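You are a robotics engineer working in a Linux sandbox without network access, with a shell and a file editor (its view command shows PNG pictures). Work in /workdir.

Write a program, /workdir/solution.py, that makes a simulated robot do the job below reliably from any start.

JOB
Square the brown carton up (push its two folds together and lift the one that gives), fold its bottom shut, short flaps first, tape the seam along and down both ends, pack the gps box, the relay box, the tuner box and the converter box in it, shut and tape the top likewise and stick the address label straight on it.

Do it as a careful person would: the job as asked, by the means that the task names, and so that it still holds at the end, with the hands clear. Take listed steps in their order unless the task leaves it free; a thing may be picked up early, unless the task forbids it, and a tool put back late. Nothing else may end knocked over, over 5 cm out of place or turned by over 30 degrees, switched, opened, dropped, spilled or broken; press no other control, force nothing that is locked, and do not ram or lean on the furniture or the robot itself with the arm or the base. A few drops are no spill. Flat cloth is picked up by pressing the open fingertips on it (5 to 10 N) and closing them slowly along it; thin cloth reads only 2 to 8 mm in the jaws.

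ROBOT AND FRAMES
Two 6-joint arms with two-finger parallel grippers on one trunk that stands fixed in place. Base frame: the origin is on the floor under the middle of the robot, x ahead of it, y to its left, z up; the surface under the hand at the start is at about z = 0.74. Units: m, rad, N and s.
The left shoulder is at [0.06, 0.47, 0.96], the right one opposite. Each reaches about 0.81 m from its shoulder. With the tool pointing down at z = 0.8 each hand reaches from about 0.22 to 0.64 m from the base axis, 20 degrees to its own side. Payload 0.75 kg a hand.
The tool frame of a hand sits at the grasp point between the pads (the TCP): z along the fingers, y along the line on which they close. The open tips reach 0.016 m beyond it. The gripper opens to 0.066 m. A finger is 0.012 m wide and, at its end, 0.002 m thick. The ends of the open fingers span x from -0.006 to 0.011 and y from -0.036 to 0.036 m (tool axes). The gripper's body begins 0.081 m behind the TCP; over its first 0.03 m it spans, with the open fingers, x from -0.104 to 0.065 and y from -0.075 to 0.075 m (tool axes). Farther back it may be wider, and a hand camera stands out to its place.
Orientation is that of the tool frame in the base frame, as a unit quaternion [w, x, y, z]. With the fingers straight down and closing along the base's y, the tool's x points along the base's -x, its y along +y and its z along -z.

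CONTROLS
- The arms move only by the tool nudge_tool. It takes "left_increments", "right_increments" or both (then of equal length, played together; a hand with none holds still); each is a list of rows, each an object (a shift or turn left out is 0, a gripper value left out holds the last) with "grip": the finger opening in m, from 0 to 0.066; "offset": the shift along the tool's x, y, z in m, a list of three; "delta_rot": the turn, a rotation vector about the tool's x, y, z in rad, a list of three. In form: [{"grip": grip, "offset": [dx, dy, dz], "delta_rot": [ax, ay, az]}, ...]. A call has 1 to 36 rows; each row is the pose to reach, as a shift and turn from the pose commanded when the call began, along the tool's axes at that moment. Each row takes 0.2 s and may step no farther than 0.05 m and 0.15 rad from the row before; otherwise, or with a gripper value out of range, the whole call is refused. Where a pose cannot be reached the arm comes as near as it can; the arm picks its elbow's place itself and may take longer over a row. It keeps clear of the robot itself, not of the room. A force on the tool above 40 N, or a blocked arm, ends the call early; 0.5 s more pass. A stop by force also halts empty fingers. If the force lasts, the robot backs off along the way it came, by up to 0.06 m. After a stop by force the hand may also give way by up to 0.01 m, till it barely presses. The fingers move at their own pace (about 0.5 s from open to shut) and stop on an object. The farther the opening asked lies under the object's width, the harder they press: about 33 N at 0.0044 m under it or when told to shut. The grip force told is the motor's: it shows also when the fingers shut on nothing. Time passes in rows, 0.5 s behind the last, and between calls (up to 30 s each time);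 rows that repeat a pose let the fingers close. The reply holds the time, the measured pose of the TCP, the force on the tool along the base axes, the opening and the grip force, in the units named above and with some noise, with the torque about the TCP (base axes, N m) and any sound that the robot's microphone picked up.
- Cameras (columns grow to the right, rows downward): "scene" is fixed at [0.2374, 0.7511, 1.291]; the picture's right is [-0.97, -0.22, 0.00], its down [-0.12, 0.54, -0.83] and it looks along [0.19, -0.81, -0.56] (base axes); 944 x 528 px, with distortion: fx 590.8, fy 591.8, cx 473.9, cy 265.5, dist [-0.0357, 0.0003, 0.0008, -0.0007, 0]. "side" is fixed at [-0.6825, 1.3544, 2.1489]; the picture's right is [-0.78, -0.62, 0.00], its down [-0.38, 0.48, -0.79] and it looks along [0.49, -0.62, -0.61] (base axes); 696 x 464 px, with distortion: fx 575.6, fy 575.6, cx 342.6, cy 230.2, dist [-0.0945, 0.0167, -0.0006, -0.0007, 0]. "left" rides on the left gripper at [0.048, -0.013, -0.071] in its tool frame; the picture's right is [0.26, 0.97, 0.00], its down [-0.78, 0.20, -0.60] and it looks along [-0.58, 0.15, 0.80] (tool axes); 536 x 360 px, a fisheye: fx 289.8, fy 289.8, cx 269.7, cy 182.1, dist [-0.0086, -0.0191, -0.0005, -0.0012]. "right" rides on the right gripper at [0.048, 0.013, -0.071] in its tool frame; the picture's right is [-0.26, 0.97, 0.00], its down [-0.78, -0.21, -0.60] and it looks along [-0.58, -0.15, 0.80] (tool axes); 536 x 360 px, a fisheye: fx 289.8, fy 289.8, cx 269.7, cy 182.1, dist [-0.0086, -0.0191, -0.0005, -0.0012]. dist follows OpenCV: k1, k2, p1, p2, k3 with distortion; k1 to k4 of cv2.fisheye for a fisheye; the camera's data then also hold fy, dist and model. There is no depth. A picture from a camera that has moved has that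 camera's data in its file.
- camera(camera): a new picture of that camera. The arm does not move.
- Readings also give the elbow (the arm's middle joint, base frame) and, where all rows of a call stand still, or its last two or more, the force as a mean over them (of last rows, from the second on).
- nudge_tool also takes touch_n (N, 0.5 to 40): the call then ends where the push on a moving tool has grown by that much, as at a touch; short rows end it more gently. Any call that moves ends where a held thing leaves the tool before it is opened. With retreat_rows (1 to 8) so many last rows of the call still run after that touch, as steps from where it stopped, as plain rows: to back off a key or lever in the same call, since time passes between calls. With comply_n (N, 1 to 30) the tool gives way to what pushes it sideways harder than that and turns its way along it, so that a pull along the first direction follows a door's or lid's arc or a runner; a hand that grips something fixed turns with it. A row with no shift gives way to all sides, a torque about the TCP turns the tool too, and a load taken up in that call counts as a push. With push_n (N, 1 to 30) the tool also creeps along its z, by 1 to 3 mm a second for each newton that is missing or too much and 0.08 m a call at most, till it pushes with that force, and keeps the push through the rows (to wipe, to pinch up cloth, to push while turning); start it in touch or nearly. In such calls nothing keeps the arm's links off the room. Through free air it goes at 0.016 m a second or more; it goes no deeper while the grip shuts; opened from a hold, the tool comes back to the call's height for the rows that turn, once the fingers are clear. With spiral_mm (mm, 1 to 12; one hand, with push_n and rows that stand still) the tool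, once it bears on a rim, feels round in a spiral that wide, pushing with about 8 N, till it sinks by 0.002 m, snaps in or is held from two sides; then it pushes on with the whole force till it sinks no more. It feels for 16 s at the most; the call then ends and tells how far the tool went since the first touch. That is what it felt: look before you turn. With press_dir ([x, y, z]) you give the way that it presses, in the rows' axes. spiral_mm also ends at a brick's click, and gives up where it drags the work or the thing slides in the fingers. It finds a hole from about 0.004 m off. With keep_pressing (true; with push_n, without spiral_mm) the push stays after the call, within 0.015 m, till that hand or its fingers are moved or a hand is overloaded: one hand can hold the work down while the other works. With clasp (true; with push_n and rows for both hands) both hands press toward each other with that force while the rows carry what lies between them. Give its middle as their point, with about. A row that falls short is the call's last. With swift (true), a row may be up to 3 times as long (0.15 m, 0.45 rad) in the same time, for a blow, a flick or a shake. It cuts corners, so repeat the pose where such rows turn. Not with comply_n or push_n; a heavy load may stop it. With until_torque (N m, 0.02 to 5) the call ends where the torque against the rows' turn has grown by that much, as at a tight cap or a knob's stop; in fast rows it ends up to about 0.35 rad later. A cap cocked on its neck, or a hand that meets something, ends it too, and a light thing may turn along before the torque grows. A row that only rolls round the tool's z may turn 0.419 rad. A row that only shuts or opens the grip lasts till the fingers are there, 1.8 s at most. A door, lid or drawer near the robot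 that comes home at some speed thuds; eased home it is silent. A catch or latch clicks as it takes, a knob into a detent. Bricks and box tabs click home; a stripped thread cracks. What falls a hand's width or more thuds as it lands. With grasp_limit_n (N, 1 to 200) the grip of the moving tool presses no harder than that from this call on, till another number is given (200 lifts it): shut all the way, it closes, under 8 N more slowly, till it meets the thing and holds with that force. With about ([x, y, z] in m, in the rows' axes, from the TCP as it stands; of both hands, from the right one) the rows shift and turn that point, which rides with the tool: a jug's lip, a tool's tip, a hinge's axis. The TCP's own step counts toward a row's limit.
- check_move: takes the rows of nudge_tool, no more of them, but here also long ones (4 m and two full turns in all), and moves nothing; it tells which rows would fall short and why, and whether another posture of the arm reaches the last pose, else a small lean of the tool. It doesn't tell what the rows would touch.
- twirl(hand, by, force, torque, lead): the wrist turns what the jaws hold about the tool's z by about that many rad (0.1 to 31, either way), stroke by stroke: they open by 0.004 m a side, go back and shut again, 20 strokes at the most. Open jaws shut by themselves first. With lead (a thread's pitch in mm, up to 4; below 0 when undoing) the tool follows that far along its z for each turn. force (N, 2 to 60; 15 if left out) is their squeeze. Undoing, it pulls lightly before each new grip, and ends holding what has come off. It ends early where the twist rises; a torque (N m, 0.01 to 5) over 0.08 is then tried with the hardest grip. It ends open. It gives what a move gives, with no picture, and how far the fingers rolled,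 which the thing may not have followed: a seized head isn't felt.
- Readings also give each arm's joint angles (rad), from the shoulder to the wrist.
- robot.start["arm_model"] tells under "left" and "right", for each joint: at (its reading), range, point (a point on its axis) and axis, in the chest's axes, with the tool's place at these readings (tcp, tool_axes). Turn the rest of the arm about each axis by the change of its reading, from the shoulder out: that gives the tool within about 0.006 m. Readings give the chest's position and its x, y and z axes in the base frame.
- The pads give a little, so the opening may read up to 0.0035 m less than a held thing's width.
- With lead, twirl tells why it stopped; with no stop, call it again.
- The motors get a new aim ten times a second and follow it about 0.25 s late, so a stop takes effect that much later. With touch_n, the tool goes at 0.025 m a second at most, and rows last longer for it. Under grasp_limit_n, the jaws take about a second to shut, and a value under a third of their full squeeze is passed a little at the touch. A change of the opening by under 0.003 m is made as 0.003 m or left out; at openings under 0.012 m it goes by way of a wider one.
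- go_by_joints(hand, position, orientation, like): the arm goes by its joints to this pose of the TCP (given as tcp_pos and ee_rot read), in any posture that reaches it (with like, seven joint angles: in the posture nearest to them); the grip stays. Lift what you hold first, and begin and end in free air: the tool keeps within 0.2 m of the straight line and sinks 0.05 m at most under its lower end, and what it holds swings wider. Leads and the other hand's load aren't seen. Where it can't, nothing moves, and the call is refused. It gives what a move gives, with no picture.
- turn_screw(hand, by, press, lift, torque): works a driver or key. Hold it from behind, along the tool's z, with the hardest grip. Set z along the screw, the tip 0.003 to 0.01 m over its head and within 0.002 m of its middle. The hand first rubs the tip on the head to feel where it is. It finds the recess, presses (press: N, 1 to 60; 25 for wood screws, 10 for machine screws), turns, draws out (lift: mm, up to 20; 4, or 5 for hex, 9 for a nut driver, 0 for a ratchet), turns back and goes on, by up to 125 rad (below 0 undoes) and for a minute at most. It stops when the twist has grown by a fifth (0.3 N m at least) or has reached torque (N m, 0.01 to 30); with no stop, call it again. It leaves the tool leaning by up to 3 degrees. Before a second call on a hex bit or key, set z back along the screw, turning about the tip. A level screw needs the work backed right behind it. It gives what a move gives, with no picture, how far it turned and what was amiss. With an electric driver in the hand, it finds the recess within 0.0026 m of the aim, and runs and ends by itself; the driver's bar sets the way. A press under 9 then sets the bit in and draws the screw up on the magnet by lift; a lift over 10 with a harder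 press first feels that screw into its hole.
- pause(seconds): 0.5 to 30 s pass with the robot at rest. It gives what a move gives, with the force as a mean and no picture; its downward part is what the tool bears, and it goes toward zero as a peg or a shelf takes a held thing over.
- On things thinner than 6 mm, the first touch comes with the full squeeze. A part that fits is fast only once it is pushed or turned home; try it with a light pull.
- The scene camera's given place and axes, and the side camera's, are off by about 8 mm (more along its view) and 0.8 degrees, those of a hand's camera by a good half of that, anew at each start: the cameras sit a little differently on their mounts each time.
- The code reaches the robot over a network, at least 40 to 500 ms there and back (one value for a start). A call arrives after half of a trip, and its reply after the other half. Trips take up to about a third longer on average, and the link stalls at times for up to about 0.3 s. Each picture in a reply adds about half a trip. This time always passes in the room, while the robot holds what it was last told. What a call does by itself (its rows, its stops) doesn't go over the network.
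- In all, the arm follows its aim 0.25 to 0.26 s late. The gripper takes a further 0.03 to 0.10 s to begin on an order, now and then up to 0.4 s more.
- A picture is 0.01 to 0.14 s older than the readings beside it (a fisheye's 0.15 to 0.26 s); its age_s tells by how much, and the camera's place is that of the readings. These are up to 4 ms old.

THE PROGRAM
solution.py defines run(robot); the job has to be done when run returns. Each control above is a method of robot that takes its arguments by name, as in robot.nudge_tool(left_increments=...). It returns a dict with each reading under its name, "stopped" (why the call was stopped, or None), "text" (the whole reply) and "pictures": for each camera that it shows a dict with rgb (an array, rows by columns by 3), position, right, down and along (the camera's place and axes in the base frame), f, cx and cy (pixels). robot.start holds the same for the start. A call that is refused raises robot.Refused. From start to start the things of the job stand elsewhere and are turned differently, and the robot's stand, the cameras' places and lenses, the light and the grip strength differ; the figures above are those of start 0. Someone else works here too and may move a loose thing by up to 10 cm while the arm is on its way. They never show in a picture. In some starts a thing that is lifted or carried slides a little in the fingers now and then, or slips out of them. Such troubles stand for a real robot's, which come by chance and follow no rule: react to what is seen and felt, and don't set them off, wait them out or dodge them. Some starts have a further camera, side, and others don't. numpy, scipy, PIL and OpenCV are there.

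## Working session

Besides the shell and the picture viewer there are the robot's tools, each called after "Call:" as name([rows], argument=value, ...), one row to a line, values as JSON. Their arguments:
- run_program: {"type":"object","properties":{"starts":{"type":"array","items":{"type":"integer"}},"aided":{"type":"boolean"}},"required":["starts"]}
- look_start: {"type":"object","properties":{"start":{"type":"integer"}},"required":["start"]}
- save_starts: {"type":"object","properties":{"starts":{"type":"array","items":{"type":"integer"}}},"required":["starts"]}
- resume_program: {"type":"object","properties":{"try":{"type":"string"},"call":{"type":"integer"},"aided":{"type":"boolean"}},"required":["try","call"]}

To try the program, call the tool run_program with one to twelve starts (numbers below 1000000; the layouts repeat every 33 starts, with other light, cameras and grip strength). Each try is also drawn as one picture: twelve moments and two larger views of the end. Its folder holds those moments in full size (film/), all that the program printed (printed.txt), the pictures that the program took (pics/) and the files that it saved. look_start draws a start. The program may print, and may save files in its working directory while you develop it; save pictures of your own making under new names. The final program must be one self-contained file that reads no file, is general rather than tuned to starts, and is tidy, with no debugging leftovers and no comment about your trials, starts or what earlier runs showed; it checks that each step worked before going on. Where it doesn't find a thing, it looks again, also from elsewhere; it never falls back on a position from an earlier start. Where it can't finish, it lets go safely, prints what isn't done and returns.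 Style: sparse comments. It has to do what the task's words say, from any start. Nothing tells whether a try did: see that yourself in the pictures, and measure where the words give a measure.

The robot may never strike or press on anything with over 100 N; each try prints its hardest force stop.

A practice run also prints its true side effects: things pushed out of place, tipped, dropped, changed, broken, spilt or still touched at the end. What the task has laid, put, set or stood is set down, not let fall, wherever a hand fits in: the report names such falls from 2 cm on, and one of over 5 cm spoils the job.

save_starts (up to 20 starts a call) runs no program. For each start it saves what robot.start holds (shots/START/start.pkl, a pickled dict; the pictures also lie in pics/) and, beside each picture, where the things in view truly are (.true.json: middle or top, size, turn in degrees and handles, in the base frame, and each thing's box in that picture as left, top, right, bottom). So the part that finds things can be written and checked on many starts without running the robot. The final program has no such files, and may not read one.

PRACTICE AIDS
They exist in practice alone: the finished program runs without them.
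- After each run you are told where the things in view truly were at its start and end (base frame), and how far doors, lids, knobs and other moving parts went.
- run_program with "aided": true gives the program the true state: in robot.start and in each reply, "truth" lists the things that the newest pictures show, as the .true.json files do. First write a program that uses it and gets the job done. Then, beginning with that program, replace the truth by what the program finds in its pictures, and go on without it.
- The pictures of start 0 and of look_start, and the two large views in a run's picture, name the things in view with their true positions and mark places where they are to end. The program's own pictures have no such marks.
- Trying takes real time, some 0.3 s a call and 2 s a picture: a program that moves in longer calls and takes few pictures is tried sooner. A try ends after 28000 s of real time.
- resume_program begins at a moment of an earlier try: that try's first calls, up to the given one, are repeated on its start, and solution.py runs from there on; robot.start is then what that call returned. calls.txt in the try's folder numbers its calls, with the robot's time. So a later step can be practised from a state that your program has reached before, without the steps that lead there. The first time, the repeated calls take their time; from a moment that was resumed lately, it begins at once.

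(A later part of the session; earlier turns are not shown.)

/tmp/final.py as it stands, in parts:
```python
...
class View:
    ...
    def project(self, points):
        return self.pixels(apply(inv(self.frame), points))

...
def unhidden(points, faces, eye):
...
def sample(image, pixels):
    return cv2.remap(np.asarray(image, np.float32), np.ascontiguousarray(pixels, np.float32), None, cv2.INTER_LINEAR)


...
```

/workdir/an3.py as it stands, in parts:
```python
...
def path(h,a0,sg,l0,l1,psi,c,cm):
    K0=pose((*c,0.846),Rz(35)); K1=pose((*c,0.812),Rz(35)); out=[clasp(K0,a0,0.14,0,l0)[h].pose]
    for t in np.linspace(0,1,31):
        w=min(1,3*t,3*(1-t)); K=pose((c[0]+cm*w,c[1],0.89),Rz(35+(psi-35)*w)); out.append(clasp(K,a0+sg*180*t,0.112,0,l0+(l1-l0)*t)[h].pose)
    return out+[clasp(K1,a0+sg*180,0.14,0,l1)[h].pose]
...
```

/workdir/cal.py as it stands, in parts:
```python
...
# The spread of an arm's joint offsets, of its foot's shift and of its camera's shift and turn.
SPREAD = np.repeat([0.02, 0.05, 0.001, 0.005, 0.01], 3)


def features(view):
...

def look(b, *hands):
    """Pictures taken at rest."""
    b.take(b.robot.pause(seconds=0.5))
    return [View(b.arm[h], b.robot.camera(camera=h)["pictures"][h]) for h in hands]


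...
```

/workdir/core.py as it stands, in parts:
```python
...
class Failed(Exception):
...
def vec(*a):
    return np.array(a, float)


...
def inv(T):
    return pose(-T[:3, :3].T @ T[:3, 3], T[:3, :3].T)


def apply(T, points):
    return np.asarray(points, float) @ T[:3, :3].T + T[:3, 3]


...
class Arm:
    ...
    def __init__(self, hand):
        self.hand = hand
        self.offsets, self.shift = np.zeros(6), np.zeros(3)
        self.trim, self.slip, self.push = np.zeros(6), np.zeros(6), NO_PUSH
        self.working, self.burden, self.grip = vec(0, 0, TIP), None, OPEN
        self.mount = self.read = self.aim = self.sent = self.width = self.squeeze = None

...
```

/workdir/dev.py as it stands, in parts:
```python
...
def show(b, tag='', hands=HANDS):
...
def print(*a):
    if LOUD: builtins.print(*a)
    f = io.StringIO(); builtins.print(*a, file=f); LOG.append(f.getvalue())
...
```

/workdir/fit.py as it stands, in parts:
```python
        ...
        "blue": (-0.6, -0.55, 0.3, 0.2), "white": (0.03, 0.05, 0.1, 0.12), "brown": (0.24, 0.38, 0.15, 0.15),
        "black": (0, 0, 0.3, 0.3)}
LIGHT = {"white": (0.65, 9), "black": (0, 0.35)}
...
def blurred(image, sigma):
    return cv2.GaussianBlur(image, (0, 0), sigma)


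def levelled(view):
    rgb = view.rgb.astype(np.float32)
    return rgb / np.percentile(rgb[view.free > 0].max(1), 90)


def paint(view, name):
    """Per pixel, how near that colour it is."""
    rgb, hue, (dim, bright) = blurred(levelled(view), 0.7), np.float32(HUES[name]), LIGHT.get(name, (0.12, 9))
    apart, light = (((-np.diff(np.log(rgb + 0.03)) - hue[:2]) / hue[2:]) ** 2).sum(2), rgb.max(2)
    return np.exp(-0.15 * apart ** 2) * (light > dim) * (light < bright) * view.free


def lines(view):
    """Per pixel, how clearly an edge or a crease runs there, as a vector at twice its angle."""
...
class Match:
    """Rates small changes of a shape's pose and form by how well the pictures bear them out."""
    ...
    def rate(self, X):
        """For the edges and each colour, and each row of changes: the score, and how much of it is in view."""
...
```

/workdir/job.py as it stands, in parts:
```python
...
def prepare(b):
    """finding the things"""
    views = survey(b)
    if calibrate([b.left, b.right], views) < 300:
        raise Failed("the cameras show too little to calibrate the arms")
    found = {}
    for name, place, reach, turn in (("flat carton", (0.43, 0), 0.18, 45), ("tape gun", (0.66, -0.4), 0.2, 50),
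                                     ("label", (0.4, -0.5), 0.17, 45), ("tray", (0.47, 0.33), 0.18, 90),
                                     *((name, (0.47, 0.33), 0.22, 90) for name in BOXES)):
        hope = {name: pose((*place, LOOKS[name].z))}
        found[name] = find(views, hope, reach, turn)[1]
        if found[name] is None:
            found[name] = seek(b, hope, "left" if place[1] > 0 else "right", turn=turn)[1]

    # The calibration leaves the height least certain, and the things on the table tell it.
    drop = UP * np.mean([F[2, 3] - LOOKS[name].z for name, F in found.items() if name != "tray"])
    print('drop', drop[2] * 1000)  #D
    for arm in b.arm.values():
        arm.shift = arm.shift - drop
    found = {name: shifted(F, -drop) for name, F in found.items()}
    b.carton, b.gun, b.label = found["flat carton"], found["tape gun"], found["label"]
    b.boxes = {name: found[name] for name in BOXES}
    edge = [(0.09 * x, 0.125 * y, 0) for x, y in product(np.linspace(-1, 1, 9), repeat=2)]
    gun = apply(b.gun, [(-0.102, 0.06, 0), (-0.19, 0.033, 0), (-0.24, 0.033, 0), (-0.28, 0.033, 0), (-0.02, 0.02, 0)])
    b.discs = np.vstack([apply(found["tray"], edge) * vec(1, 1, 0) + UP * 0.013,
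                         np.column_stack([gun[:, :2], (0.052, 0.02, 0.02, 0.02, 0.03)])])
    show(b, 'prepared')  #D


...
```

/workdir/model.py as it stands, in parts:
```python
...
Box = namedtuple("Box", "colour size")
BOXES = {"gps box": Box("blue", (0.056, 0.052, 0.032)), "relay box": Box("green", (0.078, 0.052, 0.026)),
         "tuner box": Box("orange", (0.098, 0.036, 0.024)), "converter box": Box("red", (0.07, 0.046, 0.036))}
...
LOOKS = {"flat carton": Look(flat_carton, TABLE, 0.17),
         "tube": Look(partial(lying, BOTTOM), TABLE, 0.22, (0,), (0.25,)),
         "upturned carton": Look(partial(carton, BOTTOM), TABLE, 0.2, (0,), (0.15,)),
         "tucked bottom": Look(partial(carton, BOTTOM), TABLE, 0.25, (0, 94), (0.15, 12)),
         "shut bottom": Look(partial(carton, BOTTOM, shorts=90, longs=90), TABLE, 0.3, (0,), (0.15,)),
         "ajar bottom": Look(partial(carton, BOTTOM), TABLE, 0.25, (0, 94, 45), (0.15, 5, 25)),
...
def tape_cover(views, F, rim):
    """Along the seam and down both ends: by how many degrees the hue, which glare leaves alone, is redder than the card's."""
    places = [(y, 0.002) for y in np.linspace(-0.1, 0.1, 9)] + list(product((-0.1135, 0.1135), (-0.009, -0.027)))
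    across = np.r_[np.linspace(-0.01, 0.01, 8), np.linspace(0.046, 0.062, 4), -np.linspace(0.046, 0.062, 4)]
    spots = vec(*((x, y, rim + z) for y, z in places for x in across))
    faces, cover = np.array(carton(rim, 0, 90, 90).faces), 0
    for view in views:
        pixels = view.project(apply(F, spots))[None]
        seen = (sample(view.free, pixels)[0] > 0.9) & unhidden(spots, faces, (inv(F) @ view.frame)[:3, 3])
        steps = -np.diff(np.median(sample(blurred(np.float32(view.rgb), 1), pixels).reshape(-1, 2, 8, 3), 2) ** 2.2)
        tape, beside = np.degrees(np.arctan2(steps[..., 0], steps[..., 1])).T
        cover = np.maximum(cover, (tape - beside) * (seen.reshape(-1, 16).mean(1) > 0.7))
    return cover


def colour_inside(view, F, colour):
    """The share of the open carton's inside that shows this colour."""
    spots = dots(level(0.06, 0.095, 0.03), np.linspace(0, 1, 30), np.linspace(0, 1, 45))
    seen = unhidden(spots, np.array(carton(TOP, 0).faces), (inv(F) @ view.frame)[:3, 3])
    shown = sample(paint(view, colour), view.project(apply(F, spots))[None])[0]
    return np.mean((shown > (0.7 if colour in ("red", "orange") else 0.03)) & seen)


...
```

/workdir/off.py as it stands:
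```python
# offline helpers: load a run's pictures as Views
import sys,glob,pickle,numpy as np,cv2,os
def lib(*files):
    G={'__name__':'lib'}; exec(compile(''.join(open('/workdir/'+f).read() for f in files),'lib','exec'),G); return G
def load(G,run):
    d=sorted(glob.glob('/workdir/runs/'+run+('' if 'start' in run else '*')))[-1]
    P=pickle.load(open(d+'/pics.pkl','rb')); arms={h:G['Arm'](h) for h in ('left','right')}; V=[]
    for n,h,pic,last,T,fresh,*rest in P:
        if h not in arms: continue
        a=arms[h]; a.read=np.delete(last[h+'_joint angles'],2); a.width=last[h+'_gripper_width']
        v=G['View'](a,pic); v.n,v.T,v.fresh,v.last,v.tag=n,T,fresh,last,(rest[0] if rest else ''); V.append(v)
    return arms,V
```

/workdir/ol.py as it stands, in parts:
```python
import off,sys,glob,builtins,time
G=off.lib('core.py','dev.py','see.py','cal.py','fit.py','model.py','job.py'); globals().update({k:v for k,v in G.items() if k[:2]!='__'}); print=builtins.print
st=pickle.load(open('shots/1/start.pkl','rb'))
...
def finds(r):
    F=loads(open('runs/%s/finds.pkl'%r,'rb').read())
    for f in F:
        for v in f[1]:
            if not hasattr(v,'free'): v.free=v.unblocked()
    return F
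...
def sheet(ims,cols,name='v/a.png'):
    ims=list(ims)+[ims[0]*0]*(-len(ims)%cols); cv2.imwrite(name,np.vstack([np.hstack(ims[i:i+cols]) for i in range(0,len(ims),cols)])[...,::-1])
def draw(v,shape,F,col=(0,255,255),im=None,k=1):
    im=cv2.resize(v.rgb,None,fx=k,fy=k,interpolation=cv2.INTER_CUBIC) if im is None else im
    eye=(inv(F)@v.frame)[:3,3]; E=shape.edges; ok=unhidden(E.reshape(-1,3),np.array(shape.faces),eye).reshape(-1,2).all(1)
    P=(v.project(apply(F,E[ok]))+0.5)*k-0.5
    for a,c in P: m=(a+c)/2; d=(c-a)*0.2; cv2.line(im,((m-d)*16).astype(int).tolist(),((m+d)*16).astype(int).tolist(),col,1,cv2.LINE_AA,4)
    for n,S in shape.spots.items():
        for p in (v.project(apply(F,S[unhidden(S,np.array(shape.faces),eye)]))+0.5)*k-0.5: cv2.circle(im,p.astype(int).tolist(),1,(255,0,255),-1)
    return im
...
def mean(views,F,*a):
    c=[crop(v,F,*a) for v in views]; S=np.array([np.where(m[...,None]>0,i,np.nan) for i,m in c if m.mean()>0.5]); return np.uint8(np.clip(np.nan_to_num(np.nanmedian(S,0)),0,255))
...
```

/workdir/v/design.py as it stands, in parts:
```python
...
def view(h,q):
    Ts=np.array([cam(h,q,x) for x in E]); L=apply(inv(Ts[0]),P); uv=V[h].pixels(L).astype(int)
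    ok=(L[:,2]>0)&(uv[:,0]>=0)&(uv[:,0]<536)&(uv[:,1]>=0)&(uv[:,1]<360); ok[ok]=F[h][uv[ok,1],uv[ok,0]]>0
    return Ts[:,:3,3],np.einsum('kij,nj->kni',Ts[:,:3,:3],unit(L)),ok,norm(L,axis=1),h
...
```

```bash
cd /workdir; cp solution.py solution_150.py; mkdir -p bak150; cp core.py see.py cal.py fit.py model.py job.py bak150/; python3 - <<'E'
import re
def sub(f,a,b):
    s=open(f).read(); assert s.count(a)==1,(f,a,s.count(a)); open(f,'w').write(s.replace(a,b))
sub('core.py',"        self.offsets, self.shift = np.zeros(6), np.zeros(3)\n","        self.offsets, self.shift, self.gain = np.zeros(6), np.zeros(3), np.ones(3)\n")
sub('fit.py',"    rgb = view.rgb.astype(np.float32)\n","    rgb = np.float32(np.minimum(view.rgb * view.arm.gain, 255 * view.arm.gain.min()))\n")
sub('model.py',"blurred(np.float32(view.rgb), 1)","blurred(levelled(view), 1)")
sub('cal.py','''def look(b, *hands):''','''def balance(arm, views):
    """Takes out the colour cast of the arm's camera, which the palest things in view show."""
    rgb = np.vstack([view.rgb[view.free > 0] for view in views if view.arm is arm])
    rgb = rgb[rgb.max(1) < 250]
    arm.gain = PAPER / rgb[rgb.min(1) >= np.percentile(rgb.min(1), 97)].mean(0)


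def look(b, *hands):''')
sub('cal.py',"SPREAD = np.repeat([0.02, 0.05, 0.001, 0.005, 0.01], 3)\n","SPREAD = np.repeat([0.02, 0.05, 0.001, 0.005, 0.01], 3)\nPAPER = vec(1.035, 1, 0.935)\n")
sub('job.py','''        raise Failed("the cameras show too little to calibrate the arms")
''','''        raise Failed("the cameras show too little to calibrate the arms")
    for arm in b.arm.values():
        balance(arm, views)
''')
E
grep -h labelfit runs/14[1-4]_*/log.txt | cut -c12-60 | head -60
cat > /tmp/ev.py <<'E'
import sys; sys.path.insert(0,'/workdir')
from ol import *
def sup(views,build,F,form):
    shape=build(*form); clues=[(v,[lines(v),*(paint(v,n) for n in shape.spots)]) for v in views]
    m=Match(clues,build,F,form,0.3); s,most=m.rate(np.zeros((1,6+len(form)))); return s[:,0]/(most[:,0]+10)
res=[]
for r in sys.argv[1:]:
    Fs=finds(r); sv=next(f[1] for f in Fs if f[0]=='find' and len(f[1])>10)
    arms={id(v.arm):v.arm for f in Fs for v in f[1]}
    for a in arms.values(): a.gain=np.ones(3)
    gains={}
    for a in {v.arm for v in sv}: balance(a,sv); gains[a.hand]=a.gain; a.gain=np.ones(3)
    def both(fn):
        o=[]
        for on in (0,1):
            for a in arms.values(): a.gain=gains[a.hand] if on else np.ones(3)
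            o.append(fn())
        return o
    for f in Fs:
        if f[0]=='find' and f[3][0] and len(f[1])<6:
            n,F=f[3]; L=LOOKS[n]
            res.append((r,n+' %d'%len(f[1]),*both(lambda:sup(f[1],L.build,F,L.form)[1:].min())))
        if f[0]=='label' and f[3] is not None: res.append((r,'near%d'%len(f[1]),*both(lambda:sup(f[1],label_shape,f[3],())[1])))
        if f[0]=='cover': res.append((r,'cover',*both(lambda:tape_cover(f[1],*f[2]).min())))
pickle.dump(res,open('/tmp/ev_%s.pkl'%sys.argv[1],'wb'))
E
R=($(ls runs/14[1-4]_*/finds.pkl | cut -d/ -f2)); time (OMP_NUM_THREADS=1 python3 /tmp/ev.py ${R[@]:0:16} & OMP_NUM_THREADS=1 python3 /tmp/ev.py ${R[@]:16}; wait)
python3 - <<'E'
import pickle,glob,numpy as np,collections
R=[x for f in glob.glob('/tmp/ev_*.pkl') for x in pickle.load(open(f,'rb'))]
D=collections.defaultdict(list)
for r,n,a,b in R: D[n].append((a,b))
for n,v in sorted(D.items()):
    v=np.array(v); print('%-22s %3d  before min %.2f p10 %.2f med %.2f | after min %.2f p10 %.2f med %.2f'%(n,len(v),*np.percentile(v[:,0],(0,10,50)),*np.percentile(v[:,1],(0,10,50))))
print([(r[-2:],round(a,1),round(b,1)) for r,n,a,b in R if n=='cover' and min(a,b)<5.5])
E
```

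```text
 [0.88 0.87] [10.  2. -5.] [ 7. 10.  2.]
 [1.03 0.97] [1. 2. 0.] [0. 0. 0.]
 [1.02 0.97] [1. 2. 0.] [0. 0. 0.]
 [0.85 0.84] [12. -4. -6.] [ 9. 10.  1.]
 [1.03 0.95] [ 3. -2.  0.] [ 0.  0. -0.]
 [1.04 0.95] [-0. -2.  0.] [ 0.  0. -0.]
 [0.95 0.85] [ 8.  1. -9.] [ 7. 10.  0.]
 [0.97 0.97] [ 9.  2. -0.] [ 0.  0. -0.]
 [0.97 0.97] [ 9.  1. -1.] [ 0.  0. -0.]
 [0.86 0.77] [13. -2. -6.] [ 9. 10.  1.]
 [1.02 0.93] [ 2. -0.  0.] [0. 0. 1.]
 [1.03 0.93] [ 3. -0.  0.] [0. 0. 1.]
 [0.83 0.86] [15. -2. -7.] [ 9. 10. -1.]
 [0.9  0.96] [ 9. -6. -2.] [ 0.  0. -1.]
 [0.95 0.96] [ 9. -6. -2.] [ 0.  0. -1.]
 [0.84 0.88] [16.  1. -8.] [ 7. 10.  2.]
 [0.95 0.96] [ 7.  2. -0.] [0. 0. 1.]
 [0.95 0.97] [ 7.  1. -1.] [0. 0. 1.]
 [0.8  0.82] [ 9.  4. -6.] [ 8. 10.  1.]
 [1.04 0.97] [ 2.  5. -1.] [0. 0. 0.]
 [1.06 0.97] [ 4.  5. -2.] [0. 0. 1.]
 [0.81 0.87] [12.  3. -6.] [ 9. 10.  1.]
 [1.02 0.97] [-1.  4. -1.] [ 0.  0. -1.]
 [1.03 0.97] [-0.  4. -0.] [ 0.  0. -1.]
 [0.83 0.84] [13.  3. -7.] [9. 9. 1.]
 [0.94 0.95] [ 6.  4. -1.] [0. 0. 1.]
 [1.   0.96] [ 5.  4. -1.] [0. 0. 1.]
 [0.78 0.83] [15.  1. -5.] [10. 10.  1.]
 [0.99 0.97] [6. 1. 0.] [ 0.  0. -0.]
 [0.95 0.97] [2. 1. 1.] [ 0.  0. -0.]
 [0.91 0.87] [13. -1. -5.] [ 7. 11.  1.]
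 [0.92 0.96] [7. 1. 0.] [0. 0. 0.]
 [0.99 0.96] [6. 2. 0.] [0. 0. 0.]
 [0.73 0.72] [12.  2. -4.] [ 8. 10.  2.]
 [0.9  0.92] [ 5.  2. -0.] [0. 0. 1.]
 [0.9  0.92] [-2.  2.  0.] [0. 0. 0.]
 [0.87 0.88] [11. -4. -7.] [ 7. 10.  2.]
 [1.07 0.97] [ 2. -4.  0.] [ 0.  0. -0.]
 [1.09 0.97] [ 2. -5. -0.] [0. 0. 0.]
 [0.86 0.84] [13. -0. -5.] [ 9. 10.  1.]
 [0.96 0.95] [-1. -8. -2.] [0. 0. 1.]
 [0.93 0.95] [-1. -8. -2.] [0. 0. 1.]
 [0.91 0.87] [10.  2. -8.] [ 8. 10.  1.]
 [0.99 0.97] [ 6.  4. -0.] [0. 0. 1.]
 [1.05 0.97] [ 4.  4. -1.] [0. 0. 0.]
 [0.67 0.69] [19.  1. -4.] [4. 9. 6.]
 [0.99 0.96] [ 4. -1. -0.] [0. 0. 0.]
 [1.01 0.96] [ 2. -1.  1.] [0. 0. 0.]
 [0.89 0.87] [ 8. -0. -5.] [ 8. 10.  1.]
 [0.96 0.97] [-0.  2. -1.] [ 0.  0. -0.]
 [0.99 0.97] [-0.  2. -1.] [ 0.  0. -0.]
 [0.88 0.88] [ 8.  2. -7.] [7. 9. 2.]
 [1.04 0.97] [ 4.  3. -1.] [0. 0. 1.]
 [1.05 0.97] [ 4.  3. -0.] [0. 0. 0.]
 [0.93 0.87] [10. -3. -4.] [ 8. 10.  2.]
 [0.89 0.97] [ 6. -2.  0.] [0. 0. 1.]
 [0.88 0.97] [ 7. -2.  0.] [0. 0. 1.]
 [0.81 0.73] [14. -2. -9.] [ 8. 10.  1.]
 [0.91 0.91] [ 2. -2. -1.] [ 0.  0. -1.]
 [0.91 0.9 ] [ 5. -2. -1.] [ 0.  0. -1.]
ajar top 2               4  before min 0.88 p10 0.88 med 0.90 | after min 0.92 p10 0.92 med 0.94
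converter box 1         30  before min 0.65 p10 0.70 med 0.94 | after min 0.65 p10 0.80 med 0.94
cover                   42  before min 0.00 p10 0.21 med 8.27 | after min 0.00 p10 0.21 med 8.41
flat carton 2           57  before min 0.84 p10 0.89 med 0.92 | after min 0.89 p10 0.90 med 0.92
gps box 1               28  before min 0.92 p10 0.94 med 0.96 | after min 0.94 p10 0.95 med 0.96
label 1                 25  before min 0.90 p10 0.91 med 0.93 | after min 0.93 p10 0.93 med 0.94
lying carton 2          14  before min 0.90 p10 0.92 med 0.95 | after min 0.96 p10 0.96 med 0.96
near1                   12  before min 0.72 p10 0.78 med 0.85 | after min 0.82 p10 0.83 med 0.86
near2                   24  before min 0.92 p10 0.93 med 0.96 | after min 0.96 p10 0.97 med 0.97
open carton 1           56  before min 0.86 p10 0.89 med 0.93 | after min 0.90 p10 0.91 med 0.95
open carton 2           86  before min 0.85 p10 0.89 med 0.94 | after min 0.91 p10 0.92 med 0.95
relay box 1             28  before min 0.89 p10 0.91 med 0.96 | after min 0.89 p10 0.93 med 0.96
shut bottom 1           77  before min 0.00 p10 0.00 med 0.00 | after min 0.00 p10 0.00 med 0.00
shut top 1              91  before min 0.00 p10 0.00 med 0.00 | after min 0.00 p10 0.00 med 0.00
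tape gun 1              87  before min 0.30 p10 0.43 med 0.66 | after min 0.49 p10 0.56 med 0.76
taped bottom 2          39  before min 0.32 p10 0.40 med 0.73 | after min 0.35 p10 0.41 med 0.75
taped top 1             12  before min 0.47 p10 0.58 med 0.58 | after min 0.58 p10 0.58 med 0.59
taped top 2             46  before min 0.39 p10 0.51 med 0.66 | after min 0.45 p10 0.60 med 0.67
tube 2                  16  before min 0.90 p10 0.94 med 0.97 | after min 0.97 p10 0.97 med 0.97
tucked bottom 2         16  before min 0.80 p10 0.86 med 0.92 | after min 0.90 p10 0.91 med 0.92
tucked top 2            18  before min 0.87 p10 0.91 med 0.95 | after min 0.94 p10 0.95 med 0.97
tuner box 1             30  before min 0.45 p10 0.60 med 0.87 | after min 0.33 p10 0.62 med 0.89
upturned carton 2       32  before min 0.81 p10 0.88 med 0.94 | after min 0.90 p10 0.93 med 0.96
[('40', np.float32(0.0), np.float32(0.0)), ('40', np.float32(0.0), np.float32(0.0)), ('40', np.float32(0.0), np.float32(0.0)), ('45', np.float32(4.6), np.float32(6.3)), ('45', np.float32(5.5), np.float32(7.4)), ('45', np.float32(4.9), np.float32(6.6)), ('46', np.float32(1.5), np.float32(1.3)), ('46', np.float32(1.3), np.float32(1.1)), ('49', np.float32(0.1), np.float32(0.1)), ('51', np.float32(0.9), np.float32(1.0)), ('53', np.float32(-0.0), np.float32(-0.0))]Traceback (most recent call last):
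  File "/tmp/ev.py", line 8, in <module>
    Fs=finds(r); sv=next(f[1] for f in Fs if f[0]=='find' and len(f[1])>10)
                    ~~~~^^^^^^^^^^^^^^^^^^^^^^^^^^^^^^^^^^^^^^^^^^^^^^^^^^^
StopIteration

real	2m46.995s
user	3m20.591s
sys	0m2.796s
```

```bash
cd /workdir; sed -n 60,95p model.py; cat > /tmp/hue.py <<'E'
import sys; sys.path.insert(0,'/workdir')
from ol import *
res=[]
for r in sys.argv[1:]:
    Fs=finds(r); sv=next((f[1] for f in Fs if f[0]=='find' and len(f[1])>10),None)
    if not sv: continue
    gains={}
    for a in {v.arm for v in sv}: balance(a,sv); gains[a.hand]=a.gain
    for f in Fs:
        for v in f[1]: v.arm.gain=gains[v.arm.hand]
    for f in Fs:
        if f[0]=='cover': res.append((r,'cover',tape_cover(f[1],*f[2]).min(),f[3].min()))
        if f[0]=='find' and f[3][0] and len(f[1])==1 and (f[3][0] in BOXES or 'gun' in f[3][0]):
            n,F=f[3]; sh=LOOKS[n].build(); v=f[1][0]
            for c,S in sh.spots.items():
                px=v.project(apply(F,S))[None]; ok=(sample(v.free,px)[0]>0.9)&unhidden(S,np.array(sh.faces),(inv(F)@v.frame)[:3,3])
                if ok.sum()<4: continue
                rgb=sample(blurred(levelled(v),0.7),px)[0][ok]; h=np.median(-np.diff(np.log(rgb+0.03)),0)
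                res.append((r,n+' '+c,*h,np.median(rgb.max(1)),sample(paint(v,c),px)[0][ok].mean()))
pickle.dump(res,open('/tmp/hu_%s.pkl'%sys.argv[1],'wb'))
E
R=($(ls runs/14[1-4]_*/finds.pkl | cut -d/ -f2)); time (OMP_NUM_THREADS=1 python3 /tmp/hue.py ${R[@]:0:16} & OMP_NUM_THREADS=1 python3 /tmp/hue.py ${R[@]:16}; wait)
python3 - <<'E'
import pickle,glob,numpy as np,collections
np.set_printoptions(precision=2,suppress=True,linewidth=200)
R=[x for f in glob.glob('/tmp/hu_*.pkl') for x in pickle.load(open(f,'rb'))]
D=collections.defaultdict(list)
for r,n,*v in R: D[n].append(v)
for n,v in sorted(D.items()):
    v=np.array(v,float); print('%-22s %3d'%(n,len(v)),*np.percentile(v,(0,10,50,90,100),axis=0).T)
print([(x[0][-2:],round(float(x[2]),1),round(float(x[3]),1)) for x in R if x[1]=='cover' and min(x[2:])<6])
print([(x[0][-2:],x[1],np.array(x[2:])) for x in R if x[1]!='cover' and x[-1]<0.5])
E
```

```text
        if foot > 0.01:
            flaps.append(panel(inset + UP * (foot + low), width, -UP * foot))
    return card(walls + flaps, [*(outline(wall, sides=[0, 1, 2]) for wall in walls),
                                *(outline(flap, sides=[1, 2, 3]) for flap in flaps)])


def lying(rim, shear):
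    return moved(carton(rim, -shear), pose((0, 0, 0.077), Ry(-90)))


def taped(rim, shear):
    """The tape runs down each end, and hides the seam."""
    shape, top = carton(rim, shear, 90, 90), level(0.024, 0.112, rim + 0.002)
    tape = [top, *(panel(top[k], top[k + 1] - top[k], -UP * 0.045) for k in (0, 2))]
    bare = shape.edges[np.abs(carton(rim, 0, 90, 90).edges[..., 0]).max(1) > 0.003]
    return Shape(np.vstack([bare, *(outline(part, sides=[1, 3]) for part in tape)]), shape.faces,
                 {**shape.spots, "orange": dots(top, (0.15, 0.85), np.linspace(0.05, 0.95, 8))})


Box = namedtuple("Box", "colour size")
BOXES = {"gps box": Box("blue", (0.056, 0.052, 0.032)), "relay box": Box("green", (0.078, 0.052, 0.026)),
         "tuner box": Box("orange", (0.098, 0.036, 0.024)), "converter box": Box("red", (0.07, 0.046, 0.036))}


def box_shape(name):
    """A white label runs over the top between two coloured bands; on the gps box it runs crosswise."""
    colour, (length, width, height) = BOXES[name]
    faces = block(length / 2, width / 2, 0, height)
    top = np.roll(faces[0], name == "gps box", 0)
    label = dots(top, (0, 1), (0.2, 0.8))[[0, 2, 3, 1]]
    return Shape(np.vstack([outline(top, 6), outline(label, 6, [0, 2]), *(outline(face, 3, [1, 2]) for face in faces[1:])]), faces,
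                 {colour: dots(top, np.linspace(0.1, 0.9, 12), (0.1, 0.9))})


# The gun's frame: its origin is the roller, its x runs from the handle forward and its z is the roll's axis.
HUB = vec(-0.1045, 0.0595, 0)
converter box red       62 [1.06 1.12 1.18 1.28 1.37] [0.1  0.11 0.13 0.17 0.21] [0.8  0.84 0.93 0.99 1.03] [0.58 0.84 0.98 1.   1.  ]
cover                   79 [ 0.    0.    8.42  9.56 10.83] [ 0.    0.    2.9  10.14 12.35]
gps box blue            63 [-0.7  -0.62 -0.56 -0.51 -0.48] [-0.57 -0.55 -0.52 -0.5  -0.43] [0.75 0.78 0.84 0.9  1.  ] [0.98 0.99 1.   1.   1.  ]
relay box green         66 [-0.98 -0.89 -0.83 -0.76 -0.72] [0.55 0.58 0.61 0.65 0.67] [0.57 0.63 0.69 0.75 0.85] [0.86 0.97 1.   1.   1.  ]
tape gun orange        163 [0.37 0.39 0.41 0.42 0.43] [0.55 0.6  0.67 0.71 0.75] [0.66 0.74 0.79 0.84 0.88] [0.5  0.63 0.84 0.92 0.97]
tape gun red           163 [0.83 0.87 0.96 1.   1.02] [0.08 0.09 0.13 0.15 0.17] [0.66 0.77 0.81 0.86 0.91] [0.64 0.67 0.98 1.   1.  ]
tuner box orange        62 [0.27 0.54 0.59 0.63 0.66] [0.6  0.71 0.88 1.07 1.24] [0.91 0.95 1.03 1.1  1.14] [0.14 0.66 0.94 0.98 1.  ]
[('64', 0.0, 0.0), ('65', 3.0, 2.9), ('65', 0.5, 0.6), ('74', 6.5, 5.8), ('76', 0.0, 0.0), ('76', 0.0, 0.0), ('76', 0.0, 0.0), ('76', 0.0, 0.0), ('77', 0.0, 0.0), ('40', 9.1, 0.8), ('40', 0.0, 0.0), ('40', 0.0, 0.0), ('40', 0.0, 0.0), ('40', 7.8, 0.8), ('45', 7.6, 0.0), ('45', 6.3, 0.0), ('45', 7.4, 0.0), ('45', 6.6, 0.0), ('46', 10.6, 0.5), ('46', 1.3, 0.0), ('46', 1.1, 0.0), ('46', 9.1, 0.5), ('47', 9.9, 0.7), ('47', 8.6, 0.8), ('48', 8.3, 0.6), ('48', 8.5, 0.6), ('49', 0.1, 0.0), ('49', 8.1, 0.6), ('49', 9.5, 0.5), ('50', 9.4, 0.6), ('50', 7.8, 0.2), ('50', 7.1, 0.2), ('50', 7.5, 0.2), ('50', 8.8, 0.2), ('51', 8.5, 0.8), ('51', 1.0, 0.0), ('51', 9.1, 0.8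), ('52', 8.7, 0.4), ('53', 9.3, 0.5), ('53', -0.0, 0.0), ('53', 8.0, 0.6)]
[('75', 'tuner box orange', array([0.66, 1.24, 1.14, 0.14], dtype=float32)), ('48', 'tuner box orange', array([0.65, 1.14, 1.07, 0.34], dtype=float32))]
real	0m19.069s
user	0m33.677s
sys	0m2.853s
```

```bash
cd /workdir; grep -h "find tuner" runs/144_start75/log.txt runs/141_start48/log.txt; grep -h "find tuner" runs/14[1-4]*/log.txt | grep -o '([0-9]* [^)]*)' | awk '{print $2}' | sort | head -20 | tr '\n' ' '; echo; grep -h "inside" runs/14[1-4]*/log.txt | head -20; sed -n 320,565p job.py
```

```text
   find tuner box: ok (1500 .57 .77) err 2,7,-4 -0.6
   find tuner box: ok (346 .66 .86) err 5,7,1 -0.8
   find tuner box: ok (267 .95 .04) err 5,4,2 -1.0
   find tuner box: ok (2020 .58 .89) err 4,6,0 -1.1
   find tuner box: ok (261 .60 .66) err 1,3,1 -1.4
   find tuner box: ok (327 .87 .45) err 3,7,2 -1.0
.47 .47 .49 .49 .49 .50 .51 .51 .52 .53 .53 .53 .53 .54 .55 .55 .55 .56 .57 .57 
   inside blue blue 0.006 green 0.000 orange 0.000 red 0.000
   inside green blue 0.005 green 0.008 orange 0.000 red 0.000
   inside orange blue 0.007 green 0.004 orange 0.030 red 0.000
   inside red blue 0.000 green 0.001 orange 0.038 red 0.044
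   inside blue blue 0.007 green 0.000 orange 0.000 red 0.000
   inside green blue 0.010 green 0.018 orange 0.004 red 0.000
   inside orange blue 0.004 green 0.019 orange 0.040 red 0.000
   inside red blue 0.000 green 0.006 orange 0.036 red 0.039
   inside blue blue 0.011 green 0.000 orange 0.000 red 0.000
   inside green blue 0.012 green 0.005 orange 0.000 red 0.000
   inside orange blue 0.013 green 0.007 orange 0.028 red 0.000
   inside red blue 0.000 green 0.007 orange 0.024 red 0.033
   inside blue blue 0.016 green 0.000 orange 0.000 red 0.000
   inside green blue 0.016 green 0.000 orange 0.000 red 0.000
   inside orange blue 0.012 green 0.001 orange 0.033 red 0.000
   inside red blue 0.000 green 0.000 orange 0.027 red 0.037
   inside blue blue 0.006 green 0.000 orange 0.000 red 0.000
   inside green blue 0.005 green 0.029 orange 0.000 red 0.000
   inside orange blue 0.013 green 0.027 orange 0.043 red 0.000
   inside red blue 0.000 green 0.025 orange 0.023 red 0.036
        inspect(b, {state: expected})
        far, turn = gap(b.carton, goal)
        if far < 0.025 and turn < 0.14:
            return
    raise Failed("the %s does not come to its place" % state)


# ----------------------------------------------------------------- folding

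SPAN = 0.052
HOLD = pose((0, 0.065, 0), Rz(-30))


def fold_shorts(b, rim):
    """Both at once, so that the carton stays put, and so far in that they spring back to level."""
    B = shifted(b.carton, UP * rim)

    def shorts(a, r, force=0.0, up=0.0):
        y, z = 0.11 - r * sin(a) + 0.002 * cos(a), -0.0035 + r * cos(a) + 0.002 * sin(a) + up
        pitch, skew = np.interp(a, (100, 150), (42, 70)), np.interp(a, (42, 90), (25, 0))
        return {h: corner_at(B, (0, -s * y, z), pointing(azimuth, pitch), push=vec(0, s * cos(a), -sin(a)) * force)
                for (h, s), azimuth in zip(SIDE.items(), (-90, 90 - skew))}

    # Until the flaps brace it, the carton buckles sideways under a slow push; so it begins briskly and high up.
    b.swing(**shorts(-35, 0.09, up=0.07))
    b.move(**shorts(-36, 0.072))
    b.settle(*HANDS)
    b.move(**together([shorts(a, np.interp(a, (16, 60, 90, 150), (0.06, 0.05, 0.05, 0.025)),
                              np.interp(a, (-10, 16, 90, 155), (0, 2.9, 4, 9)))
                       for a in (-10, 16, 42, *range(60, 141, 15), 155)])); show(b, 'shorts in')
    deep = min(b.left.lag[2], b.right.lag[2]) > -0.0085
    b.take(b.robot.pause(seconds=12))
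    b.move(**together([shorts(120, 0.03), shorts(80, 0.047), shorts(20, 0.11), shorts(0, 0.14)]))
    return deep


def tuck(b, rim, gaping, tucked):
    for _ in range(4):
        deep = False
        with guarded(b):
            deep = fold_shorts(b, rim)
        state = inspect(b, dict.fromkeys((tucked, gaping), b.carton))
        if deep and state == tucked:
            return
    if state != tucked:
        raise Failed("the short flaps do not stay down")


def astride(B, z, force=0):
    """The left hand's open fingers, one on each long flap, with its camera looking along the seam."""
    return corner_at(B, (0, 0.06, z), pointing(-102, 36 if B[2, 3] < TABLE + 0.14 else 41), 0, SPAN, -UP * force)


def fold_longs(b, rim):
    """Each hand hooks one long flap down; the left then holds both."""
    B = shifted(b.carton, UP * rim)

    def longs(a, force=0.0, up=0.0, out=0.0):
        slope, lap = min(18, 90 - a), np.interp(a, (0, 70), (0.02, 0.035))
        x = 0.075 - 0.075 * sin(a) + 0.002 * cos(a) + lap * cos(slope)
        z = 0.075 * cos(a) + 0.002 * sin(a) - lap * sin(slope) + up
        return {h: corner_at(B @ pose(R=Rz(turn)), (x, -0.06 - out, z), pointing(60, 24), 0.002,
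                             push=vec(-sin(slope), 0, -cos(slope)) * force) for h, turn in (("left", 180), ("right", 0))}

    # The left wrist will be nearly straight, so it is bent from the first the way that keeps it off its limits.
    over = rim == BOTTOM and any(0 < q[3] < 2.8 for q in b.left.postures(longs(0)["left"].pose, 1))
    b.swing(flips={"left": 1 if over else -1}, **longs(0, up=0.05, out=0.015))
    b.move(**longs(0, up=0.015))
    b.settle(*HANDS)
    for part in (((0, 2), (10, 5), (22, 7)), ((35, 7), (50, 6)), ((65, 6), (80, 9), (90, 12))):
        b.move(speed=0.08, **together([longs(a, force) for a, force in part]))
    show(b, '90')  #D
    near = (-SPAN / 2 - 0.002, 0, 0.003)
    b.move(speed=0.08, left=[corner_at(B @ HOLD, near, pointing(-90, *turn), push=-UP * 11) for turn in ((35, 0), (38, 12))])
    b.move(speed=0.02, left=corner_at(B @ HOLD, near, pointing(-90, 38, 12), near[0], SPAN, -UP * 11))
    b.move(speed=0.05, left=[astride(B, 0.003, 12), astride(B, 0.003, 24)])
    b.move(right=[longs(90, up=0.02)["right"], longs(90, up=0.08, out=0.04)["right"]]); show(b, 'held %.1f' % (b.left.lag[2] * 1000))
    if b.left.lag[2] < -0.012:
        raise Failed("the long flaps do not lie flat")


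# ------------------------------------------------------------------ taping

def gun_turn(azimuth, dip, up=90):
    return Rz(azimuth) @ Ry(dip) @ Rx(up)


def rolled(home, t, lean=0):
    """The gun is too heavy to be lifted lying, so it is drawn near and rolled up on its nose first."""
    R = gun_turn(heading(home[:3, 0]) - 25 * t * t, 55 * t ** 0.8, lean + (90 - lean) * t)
    flat, place = abs(R[2, 2]), home[:2, 3]
    place = place + (np.clip(place, (0, -0.42), (0.63, 0)) - place) * min(t / 0.3, 1)
    return pose((*place, TABLE + 0.029 * flat + 0.0125 * np.sqrt(1 - flat ** 2)), R)


ROLLING, HANDLE = (0.05, 0.15, 0.3, 0.45, 0.6, 0.75, 0.9, 1), 0.023


def hanging(home):
    return pose(rolled(home, 1)[:3, 3] + vec(-0.08, 0, 0.11), gun_turn(-50, 90))


def over_gun(home, up, lean=14):
    return home @ GRASP @ pose(R=Rx(lean)) @ pose((0, 0, -up))


def least_lean(b):
    """The forearm cannot roll right round, so the tool has to lean out of the arm's plane."""
    return 1 + next((a for a in range(3, 20) if any(q[3] < 0 for q in b.right.postures(rolled(b.gun, 0, a) @ b.held, -1))), 20)


def fetch_gun(b, rim):
    right = b.right

    def stance(F):
        b.swing(flips={"right": -1}, right=over_gun(F, 0.18))
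        b.move(right=Way(over_gun(F, 0.1), 0.055))
        b.settle("right")
    b.gun, b.held = approach(b, "tape gun", b.gun, ["right"], stance), GRASP
    lean = least_lean(b)
    b.move(speed=0.08, right=over_gun(b.gun, 0, lean))
    b.move(hold=5, squeeze=200, right=Way(right.goal, 0)); show(b, 'gripped %.1f %.1f lean %d' % (right.width * 1000, right.squeeze, lean))
    if not right.holds(HANDLE) and not DRY:
        raise Failed("the fingers missed the tape gun")
    b.put_back = partial(return_gun, b, rim)
    b.move(speed=0.1, right=[rolled(b.gun, t, lean) @ GRASP for t in ROLLING])
    right.trim, right.burden, right.working = np.zeros(6), (3.5, apply(inv(GRASP), (-0.115, 0.05, 0))), inv(GRASP)[:3, 3]

    # Taken aslant, the handle sits on two corners until a twist seats it between the pads.
    nose, width = rolled(b.gun, 1) @ pose(R=Rz(15)) @ GRASP, right.width; gs(b, 'nose', 0)
    for force in (5, 7.5, 10, 12.5):
        b.move(speed=0.06, right=Way(nose, push=-UP * force)); gs(b, 'seat', 0)
        if right.width > min(width, 0.0222) + 0.0008:
            break
    b.move(right=[nose, hanging(b.gun) @ GRASP]); gs(b, 'hang', 0); show(b, 'gun up')


def return_gun(b, rim):
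    right, lean, way = b.right, least_lean(b), [0]
    if not right.holds(HANDLE) and not DRY:
        return
    if right.burden:
        gun, high = right.at @ inv(b.held), b.carton @ pose((0, -0.14, rim + 0.07), gun_turn(-90, 90))
        if norm(gun[:2, 3] - b.carton[:2, 3]) < 0.2:
            b.move(right=[shifted(right.at, UP * max(high[2, 3] - gun[2, 3], 0) - 0.01 * gun[:3, 0]), high @ b.held])
        b.move(right=[hanging(b.gun) @ b.held, shifted(rolled(b.gun, 1), UP * 0.03) @ b.held])
        b.move(speed=0.06, right=shifted(rolled(b.gun, 1), UP * 0.002) @ b.held)
        right.burden, right.working, way = None, vec(0, 0, TIP), (*ROLLING[-2::-1], 0)
    b.move(speed=0.1, right=[rolled(b.gun, t, lean) @ b.held for t in way]); show(b, 'lying', ['right'])
    b.move(speed=0.05, hold=3, right=Way(shifted(right.goal, -UP * 0.002), 0.055))
    b.put_back = None
    b.move(right=[over_gun(b.gun, 0.06), over_gun(b.gun, 0.18)])


def reaching(spot, roll=0):
    """From above, leaning outward as far as the distance asks."""
    way = (spot - SHOULDER["right"])[:2]
    return pose(spot, pointing(heading(way), np.interp(norm(way), (0.585, 0.685, 0.74), (90, 60, 38)), roll))


def draw_in(b, hub):
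    """Slides the gun nearer under a finger on its roll."""
    start, end = (reaching(p + UP * 0.029) @ pose((0, 0, -TIP)) for p in (hub, vec(0.55, -0.27, hub[2])))
    b.swing(flips={"right": 1}, right=Way(shifted(start, UP * 0.06), 0))
    b.settle("right")
    b.move(speed=0.06, right=[start, *(Way(T, push=-UP * 9) for T in (start, end)), end]); gs(b, 'drawn', 0)
    b.move(right=shifted(end, UP * 0.08))


def dangle_home(b, handle, azimuth):
    """Lifted by the end of its handle, the gun swings down between the pads, and can be laid on its proper side."""
    right, way, hung = b.right, heading(handle - SHOULDER["right"]), apply(b.gun, (-0.09, 0.05, 0.28))
    roll = np.clip(wrap(way - azimuth), -160, 160)
    grasp = reaching(handle, roll)

    def lowered(dip):
        return b.gun @ pose(vec(0.0125, 0, -0.029) + Ry(dip) @ vec(-0.2525, 0.033, 0.035), pointing(0, 85 - dip / 2))

    b.swing(flips={"right": 1}, right=Way(grasp @ pose((0, 0, -0.09)), 0.05))
    b.settle("right")
    b.move(speed=0.08, right=grasp)
    b.move(hold=5, squeeze=200, right=Way(grasp, 0)); show(b, 'end %.1f' % (right.width * 1000), ['right'])
    if not right.holds(HANDLE + 0.004) and not DRY:
        raise Failed("the fingers missed the tape gun")
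    b.move(speed=0.08, right=[shifted(grasp, UP * 0.05), pose(hung, pointing(way, 90, roll))])
    b.swing(right=pose(hung, b.gun[:3, :3] @ pointing(0, 85)))
    b.move(speed=0.08, right=[shifted(lowered(75), UP * 0.03), *map(lowered, range(75, -1, -15))])
    b.move(hold=3, right=Way(right.goal, 0.05))
    b.move(right=right.goal @ pose((0, 0, -0.1)))


def recover_gun(b):
    """Sees that the gun lies in its place, and brings it back there from wherever it has fallen."""
    sides = {"tape gun": 1, "overturned tape gun": -1}
    for _ in range(5):
        with guarded(b):
            rise(b, middle("tape gun", b.gun), "right")
            seen = find(look(b, "right"), {"tape gun": b.gun}, 0.05, 20)[1]
            if seen is not None and np.all(np.less(gap(seen, b.gun), (0.04, 0.25))):
                return
            name, F = seek(b, dict.fromkeys(sides, pose((0.73, -0.3, TABLE))), "right", turn=180, reach=0.3)
            name, F = seek(b, dict.fromkeys(sides, F), "right", turn=180, reach=0.1)
            side = sides[name]
            handle, hub = apply(F, vec((-0.24, 0.033, 0.006 * (side > 0)), HUB) * vec(1, side, 1))
            if norm((handle - SHOULDER["right"])[:2]) > 0.7:
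                draw_in(b, hub)
            else:
                dangle_home(b, handle, heading(F[:3, 0] * side))
    print("Not done: the tape gun is not back in its place.")


def heard(b, sound):
    return str(b.reply.get("heard", "")).count(sound)


def sight(b, shut, way):
    """Sees, with the right hand come this way, how the seam runs and how the gun lies to it."""
    b.move(speed=0.1, right=way)
    view, = look(b, "left")
    seen = find([view], {shut: b.carton}, 0.012, 4)[1]
    if seen is not None:
        D = inv(b.carton) @ seen
        b.carton = b.carton @ pose((D[0, 3], 0, 0), D[:3, :3])
    view.base = b.right.at
    b.held = find_held(view, b.held)


def tape(b, rim, shut):
    """Up the right end, along the seam and down the left end, where the blade cuts it."""
    right, pitch = b.right, np.interp(b.right.squeeze, (22, 28), (18, 0)) * (rim == TOP)

    def lid():
        return shifted(b.carton, UP * rim)

    def roller(y, z, dip, along=0.0, up=0.0, pitch=0.0):
        gun = pose((0, 0, -0.02), Ry(pitch)) @ pose((0, y, z + 0.02), gun_turn(-90, dip))
        return Way(lid() @ gun @ b.held, push=lid()[:3, :3] @ vec(0, along, up))

    # The higher the hand is over the roller, the less force it takes to wrench the handle round in the grip.
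    def on_wall(y, z, force=0.0):
        lowest, lean = (0.177 - 0.0017 * pitch, pitch) if y > 0 else (0.126, 0)
        slope = np.degrees(np.arcsin(max((lowest - rim - z) / cos(lean), 0.02) / 0.185))
        return roller(y, z, (slope if y > 0 else 180 - slope) - 10.3, -np.sign(y) * force, 0, lean)

    def place():
        return (inv(lid()) @ right.at @ inv(b.held))[:3, 3]
```

```bash
cd /workdir; python3 - <<'E'
def sub(f,a,b):
    s=open(f).read(); assert s.count(a)==1,(f,a,s.count(a)); open(f,'w').write(s.replace(a,b))
sub('fit.py','''"black": (0, 0, 0.3, 0.3)}''','''"amber": (0.59, 0.92, 0.14, 0.36), "black": (0, 0, 0.3, 0.3)}''')
sub('model.py','Box("orange"','Box("amber"')
sub('model.py','("red", "orange")','("red", "amber")')
E
R=($(ls runs/14[1-4]_*/finds.pkl | cut -d/ -f2)); rm /tmp/hu_*.pkl; (OMP_NUM_THREADS=1 python3 /tmp/hue.py ${R[@]:0:16} & OMP_NUM_THREADS=1 python3 /tmp/hue.py ${R[@]:16}; wait)
python3 - <<'E'
import pickle,glob,numpy as np,collections
np.set_printoptions(precision=2,suppress=True,linewidth=200)
R=[x for f in glob.glob('/tmp/hu_*.pkl') for x in pickle.load(open(f,'rb'))]
v=np.array([x[2:] for x in R if 'tuner' in x[1]],float); print(*np.percentile(v,(0,10,50,90,100),axis=0).T)
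E
cat > /tmp/ins.py <<'E'
import sys; sys.path.insert(0,'/workdir')
from ol import *
for r in sys.argv[1:]:
    Fs=finds(r); sv=next((f[1] for f in Fs if f[0]=='find' and len(f[1])>10),None)
    if not sv: continue
    gains={}
    for a in {v.arm for v in sv}: balance(a,sv); gains[a.hand]=a.gain
    for f in Fs:
        for v in f[1]: v.arm.gain=gains[v.arm.hand]
    F=None; o=[]
    for f in Fs:
        if f[0]=='find' and f[3][0]=='open carton': F=f[3][1]
        if f[0]=='look' and f[2][0]=='shows_inside': o.append(' '.join('%.3f'%colour_inside(f[1][0],F,k.colour) for k in BOXES.values()))
    if o: print(r,' | '.join(o))
E
OMP_NUM_THREADS=1 python3 /tmp/ins.py ${R[@]}
```

```text
[0.27 0.54 0.59 0.63 0.66] [0.6  0.71 0.88 1.07 1.24] [0.91 0.95 1.03 1.1  1.14] [0.16 0.85 0.99 1.   1.  ]
141_start40 0.027 0.000 0.000 0.000 | 0.027 0.060 0.000 0.000 | 0.026 0.057 0.055 0.000 | 0.000 0.049 0.045 0.044
141_start45 0.024 0.000 0.000 0.000 | 0.025 0.066 0.000 0.000 | 0.027 0.071 0.059 0.000 | 0.000 0.067 0.039 0.042
141_start46 0.044 0.000 0.000 0.000 | 0.040 0.064 0.000 0.000 | 0.047 0.073 0.035 0.000 | 0.000 0.044 0.035 0.036
141_start47 0.034 0.000 0.000 0.000 | 0.035 0.066 0.000 0.000 | 0.048 0.070 0.059 0.000 | 0.000 0.064 0.038 0.036
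141_start48 0.033 0.000 0.000 0.000 | 0.034 0.072 0.000 0.000 | 0.036 0.072 0.070 0.000 | 0.000 0.061 0.038 0.040
141_start49 0.033 0.000 0.000 0.000 | 0.037 0.070 0.000 0.000 | 0.033 0.067 0.000 0.000 | 0.035 0.070 0.000 0.000 | 0.037 0.065 0.064 0.000 | 0.000 0.064 0.048 0.032
141_start50 0.042 0.000 0.000 0.000 | 0.039 0.067 0.000 0.000 | 0.037 0.073 0.050 0.000 | 0.000 0.067 0.039 0.043
141_start51 0.030 0.000 0.000 0.000 | 0.033 0.068 0.000 0.000 | 0.036 0.071 0.061 0.000 | 0.000 0.062 0.042 0.039
141_start52 0.043 0.000 0.000 0.000 | 0.041 0.073 0.000 0.000 | 0.041 0.070 0.064 0.000 | 0.000 0.061 0.049 0.049
141_start53 0.027 0.000 0.000 0.000 | 0.033 0.070 0.000 0.000 | 0.027 0.067 0.039 0.000 | 0.000 0.051 0.027 0.041
142_start54 0.027 0.058 0.059 0.000
142_start63 0.036 0.076 0.068 0.000
144_start66 0.023 0.063 0.000 0.000
144_start67 0.027 0.000 0.000 0.000 | 0.034 0.000 0.000 0.000 | 0.033 0.000 0.000 0.000
144_start69 0.000 0.000 0.000 0.000
144_start72 0.045 0.000 0.000 0.000
```

```bash
cd /workdir; python3 - <<'E'
import pickle,glob,numpy as np
np.set_printoptions(precision=2,suppress=True,linewidth=200)
R=[x for f in glob.glob('/tmp/hu_*.pkl') for x in pickle.load(open(f,'rb'))]
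low=sorted([x for x in R if 'tuner' in x[1]],key=lambda x:x[-1])[:6]
for x in low: print(x[0],np.array(x[2:],float))
import sys
from ol import *
r=low[0][0]; Fs=finds(r); ims=[]
for f in Fs:
    if f[0]=='find' and f[3][0]=='tuner box' and len(f[1])==1: ims.append(draw(f[1][0],LOOKS['tuner box'].build(),f[3][1]))
sheet(ims,len(ims),'/tmp/t.png')
import subprocess; print(subprocess.getoutput('grep -n "tuner" runs/%s/log.txt'%r))
E
```

```text
141_start46 [0.27 0.84 1.   0.16]
141_start48 [0.65 1.14 1.07 0.58]
141_start46 [0.4  0.88 1.   0.6 ]
144_start75 [0.66 1.24 1.14 0.77]
144_start69 [0.54 0.6  0.91 0.81]
141_start53 [0.53 0.62 0.92 0.83]
8:   find tuner box: ok (1428 .67 .61) err 12,-3,-1 1.1
155:   find tuner box: ok (405 .80 .96) err 15,-4,2 1.1 FAR
159:   find tuner box: ok (463 1.06 .80) err 16,-4,2 0.9 FAR
162:tuner box w 34.4 24.9 [306 t607] l-4,-1,-1 F2,0,5 dq[ 0.02 -0.    0.02 -0.38  0.    0.38] |
```

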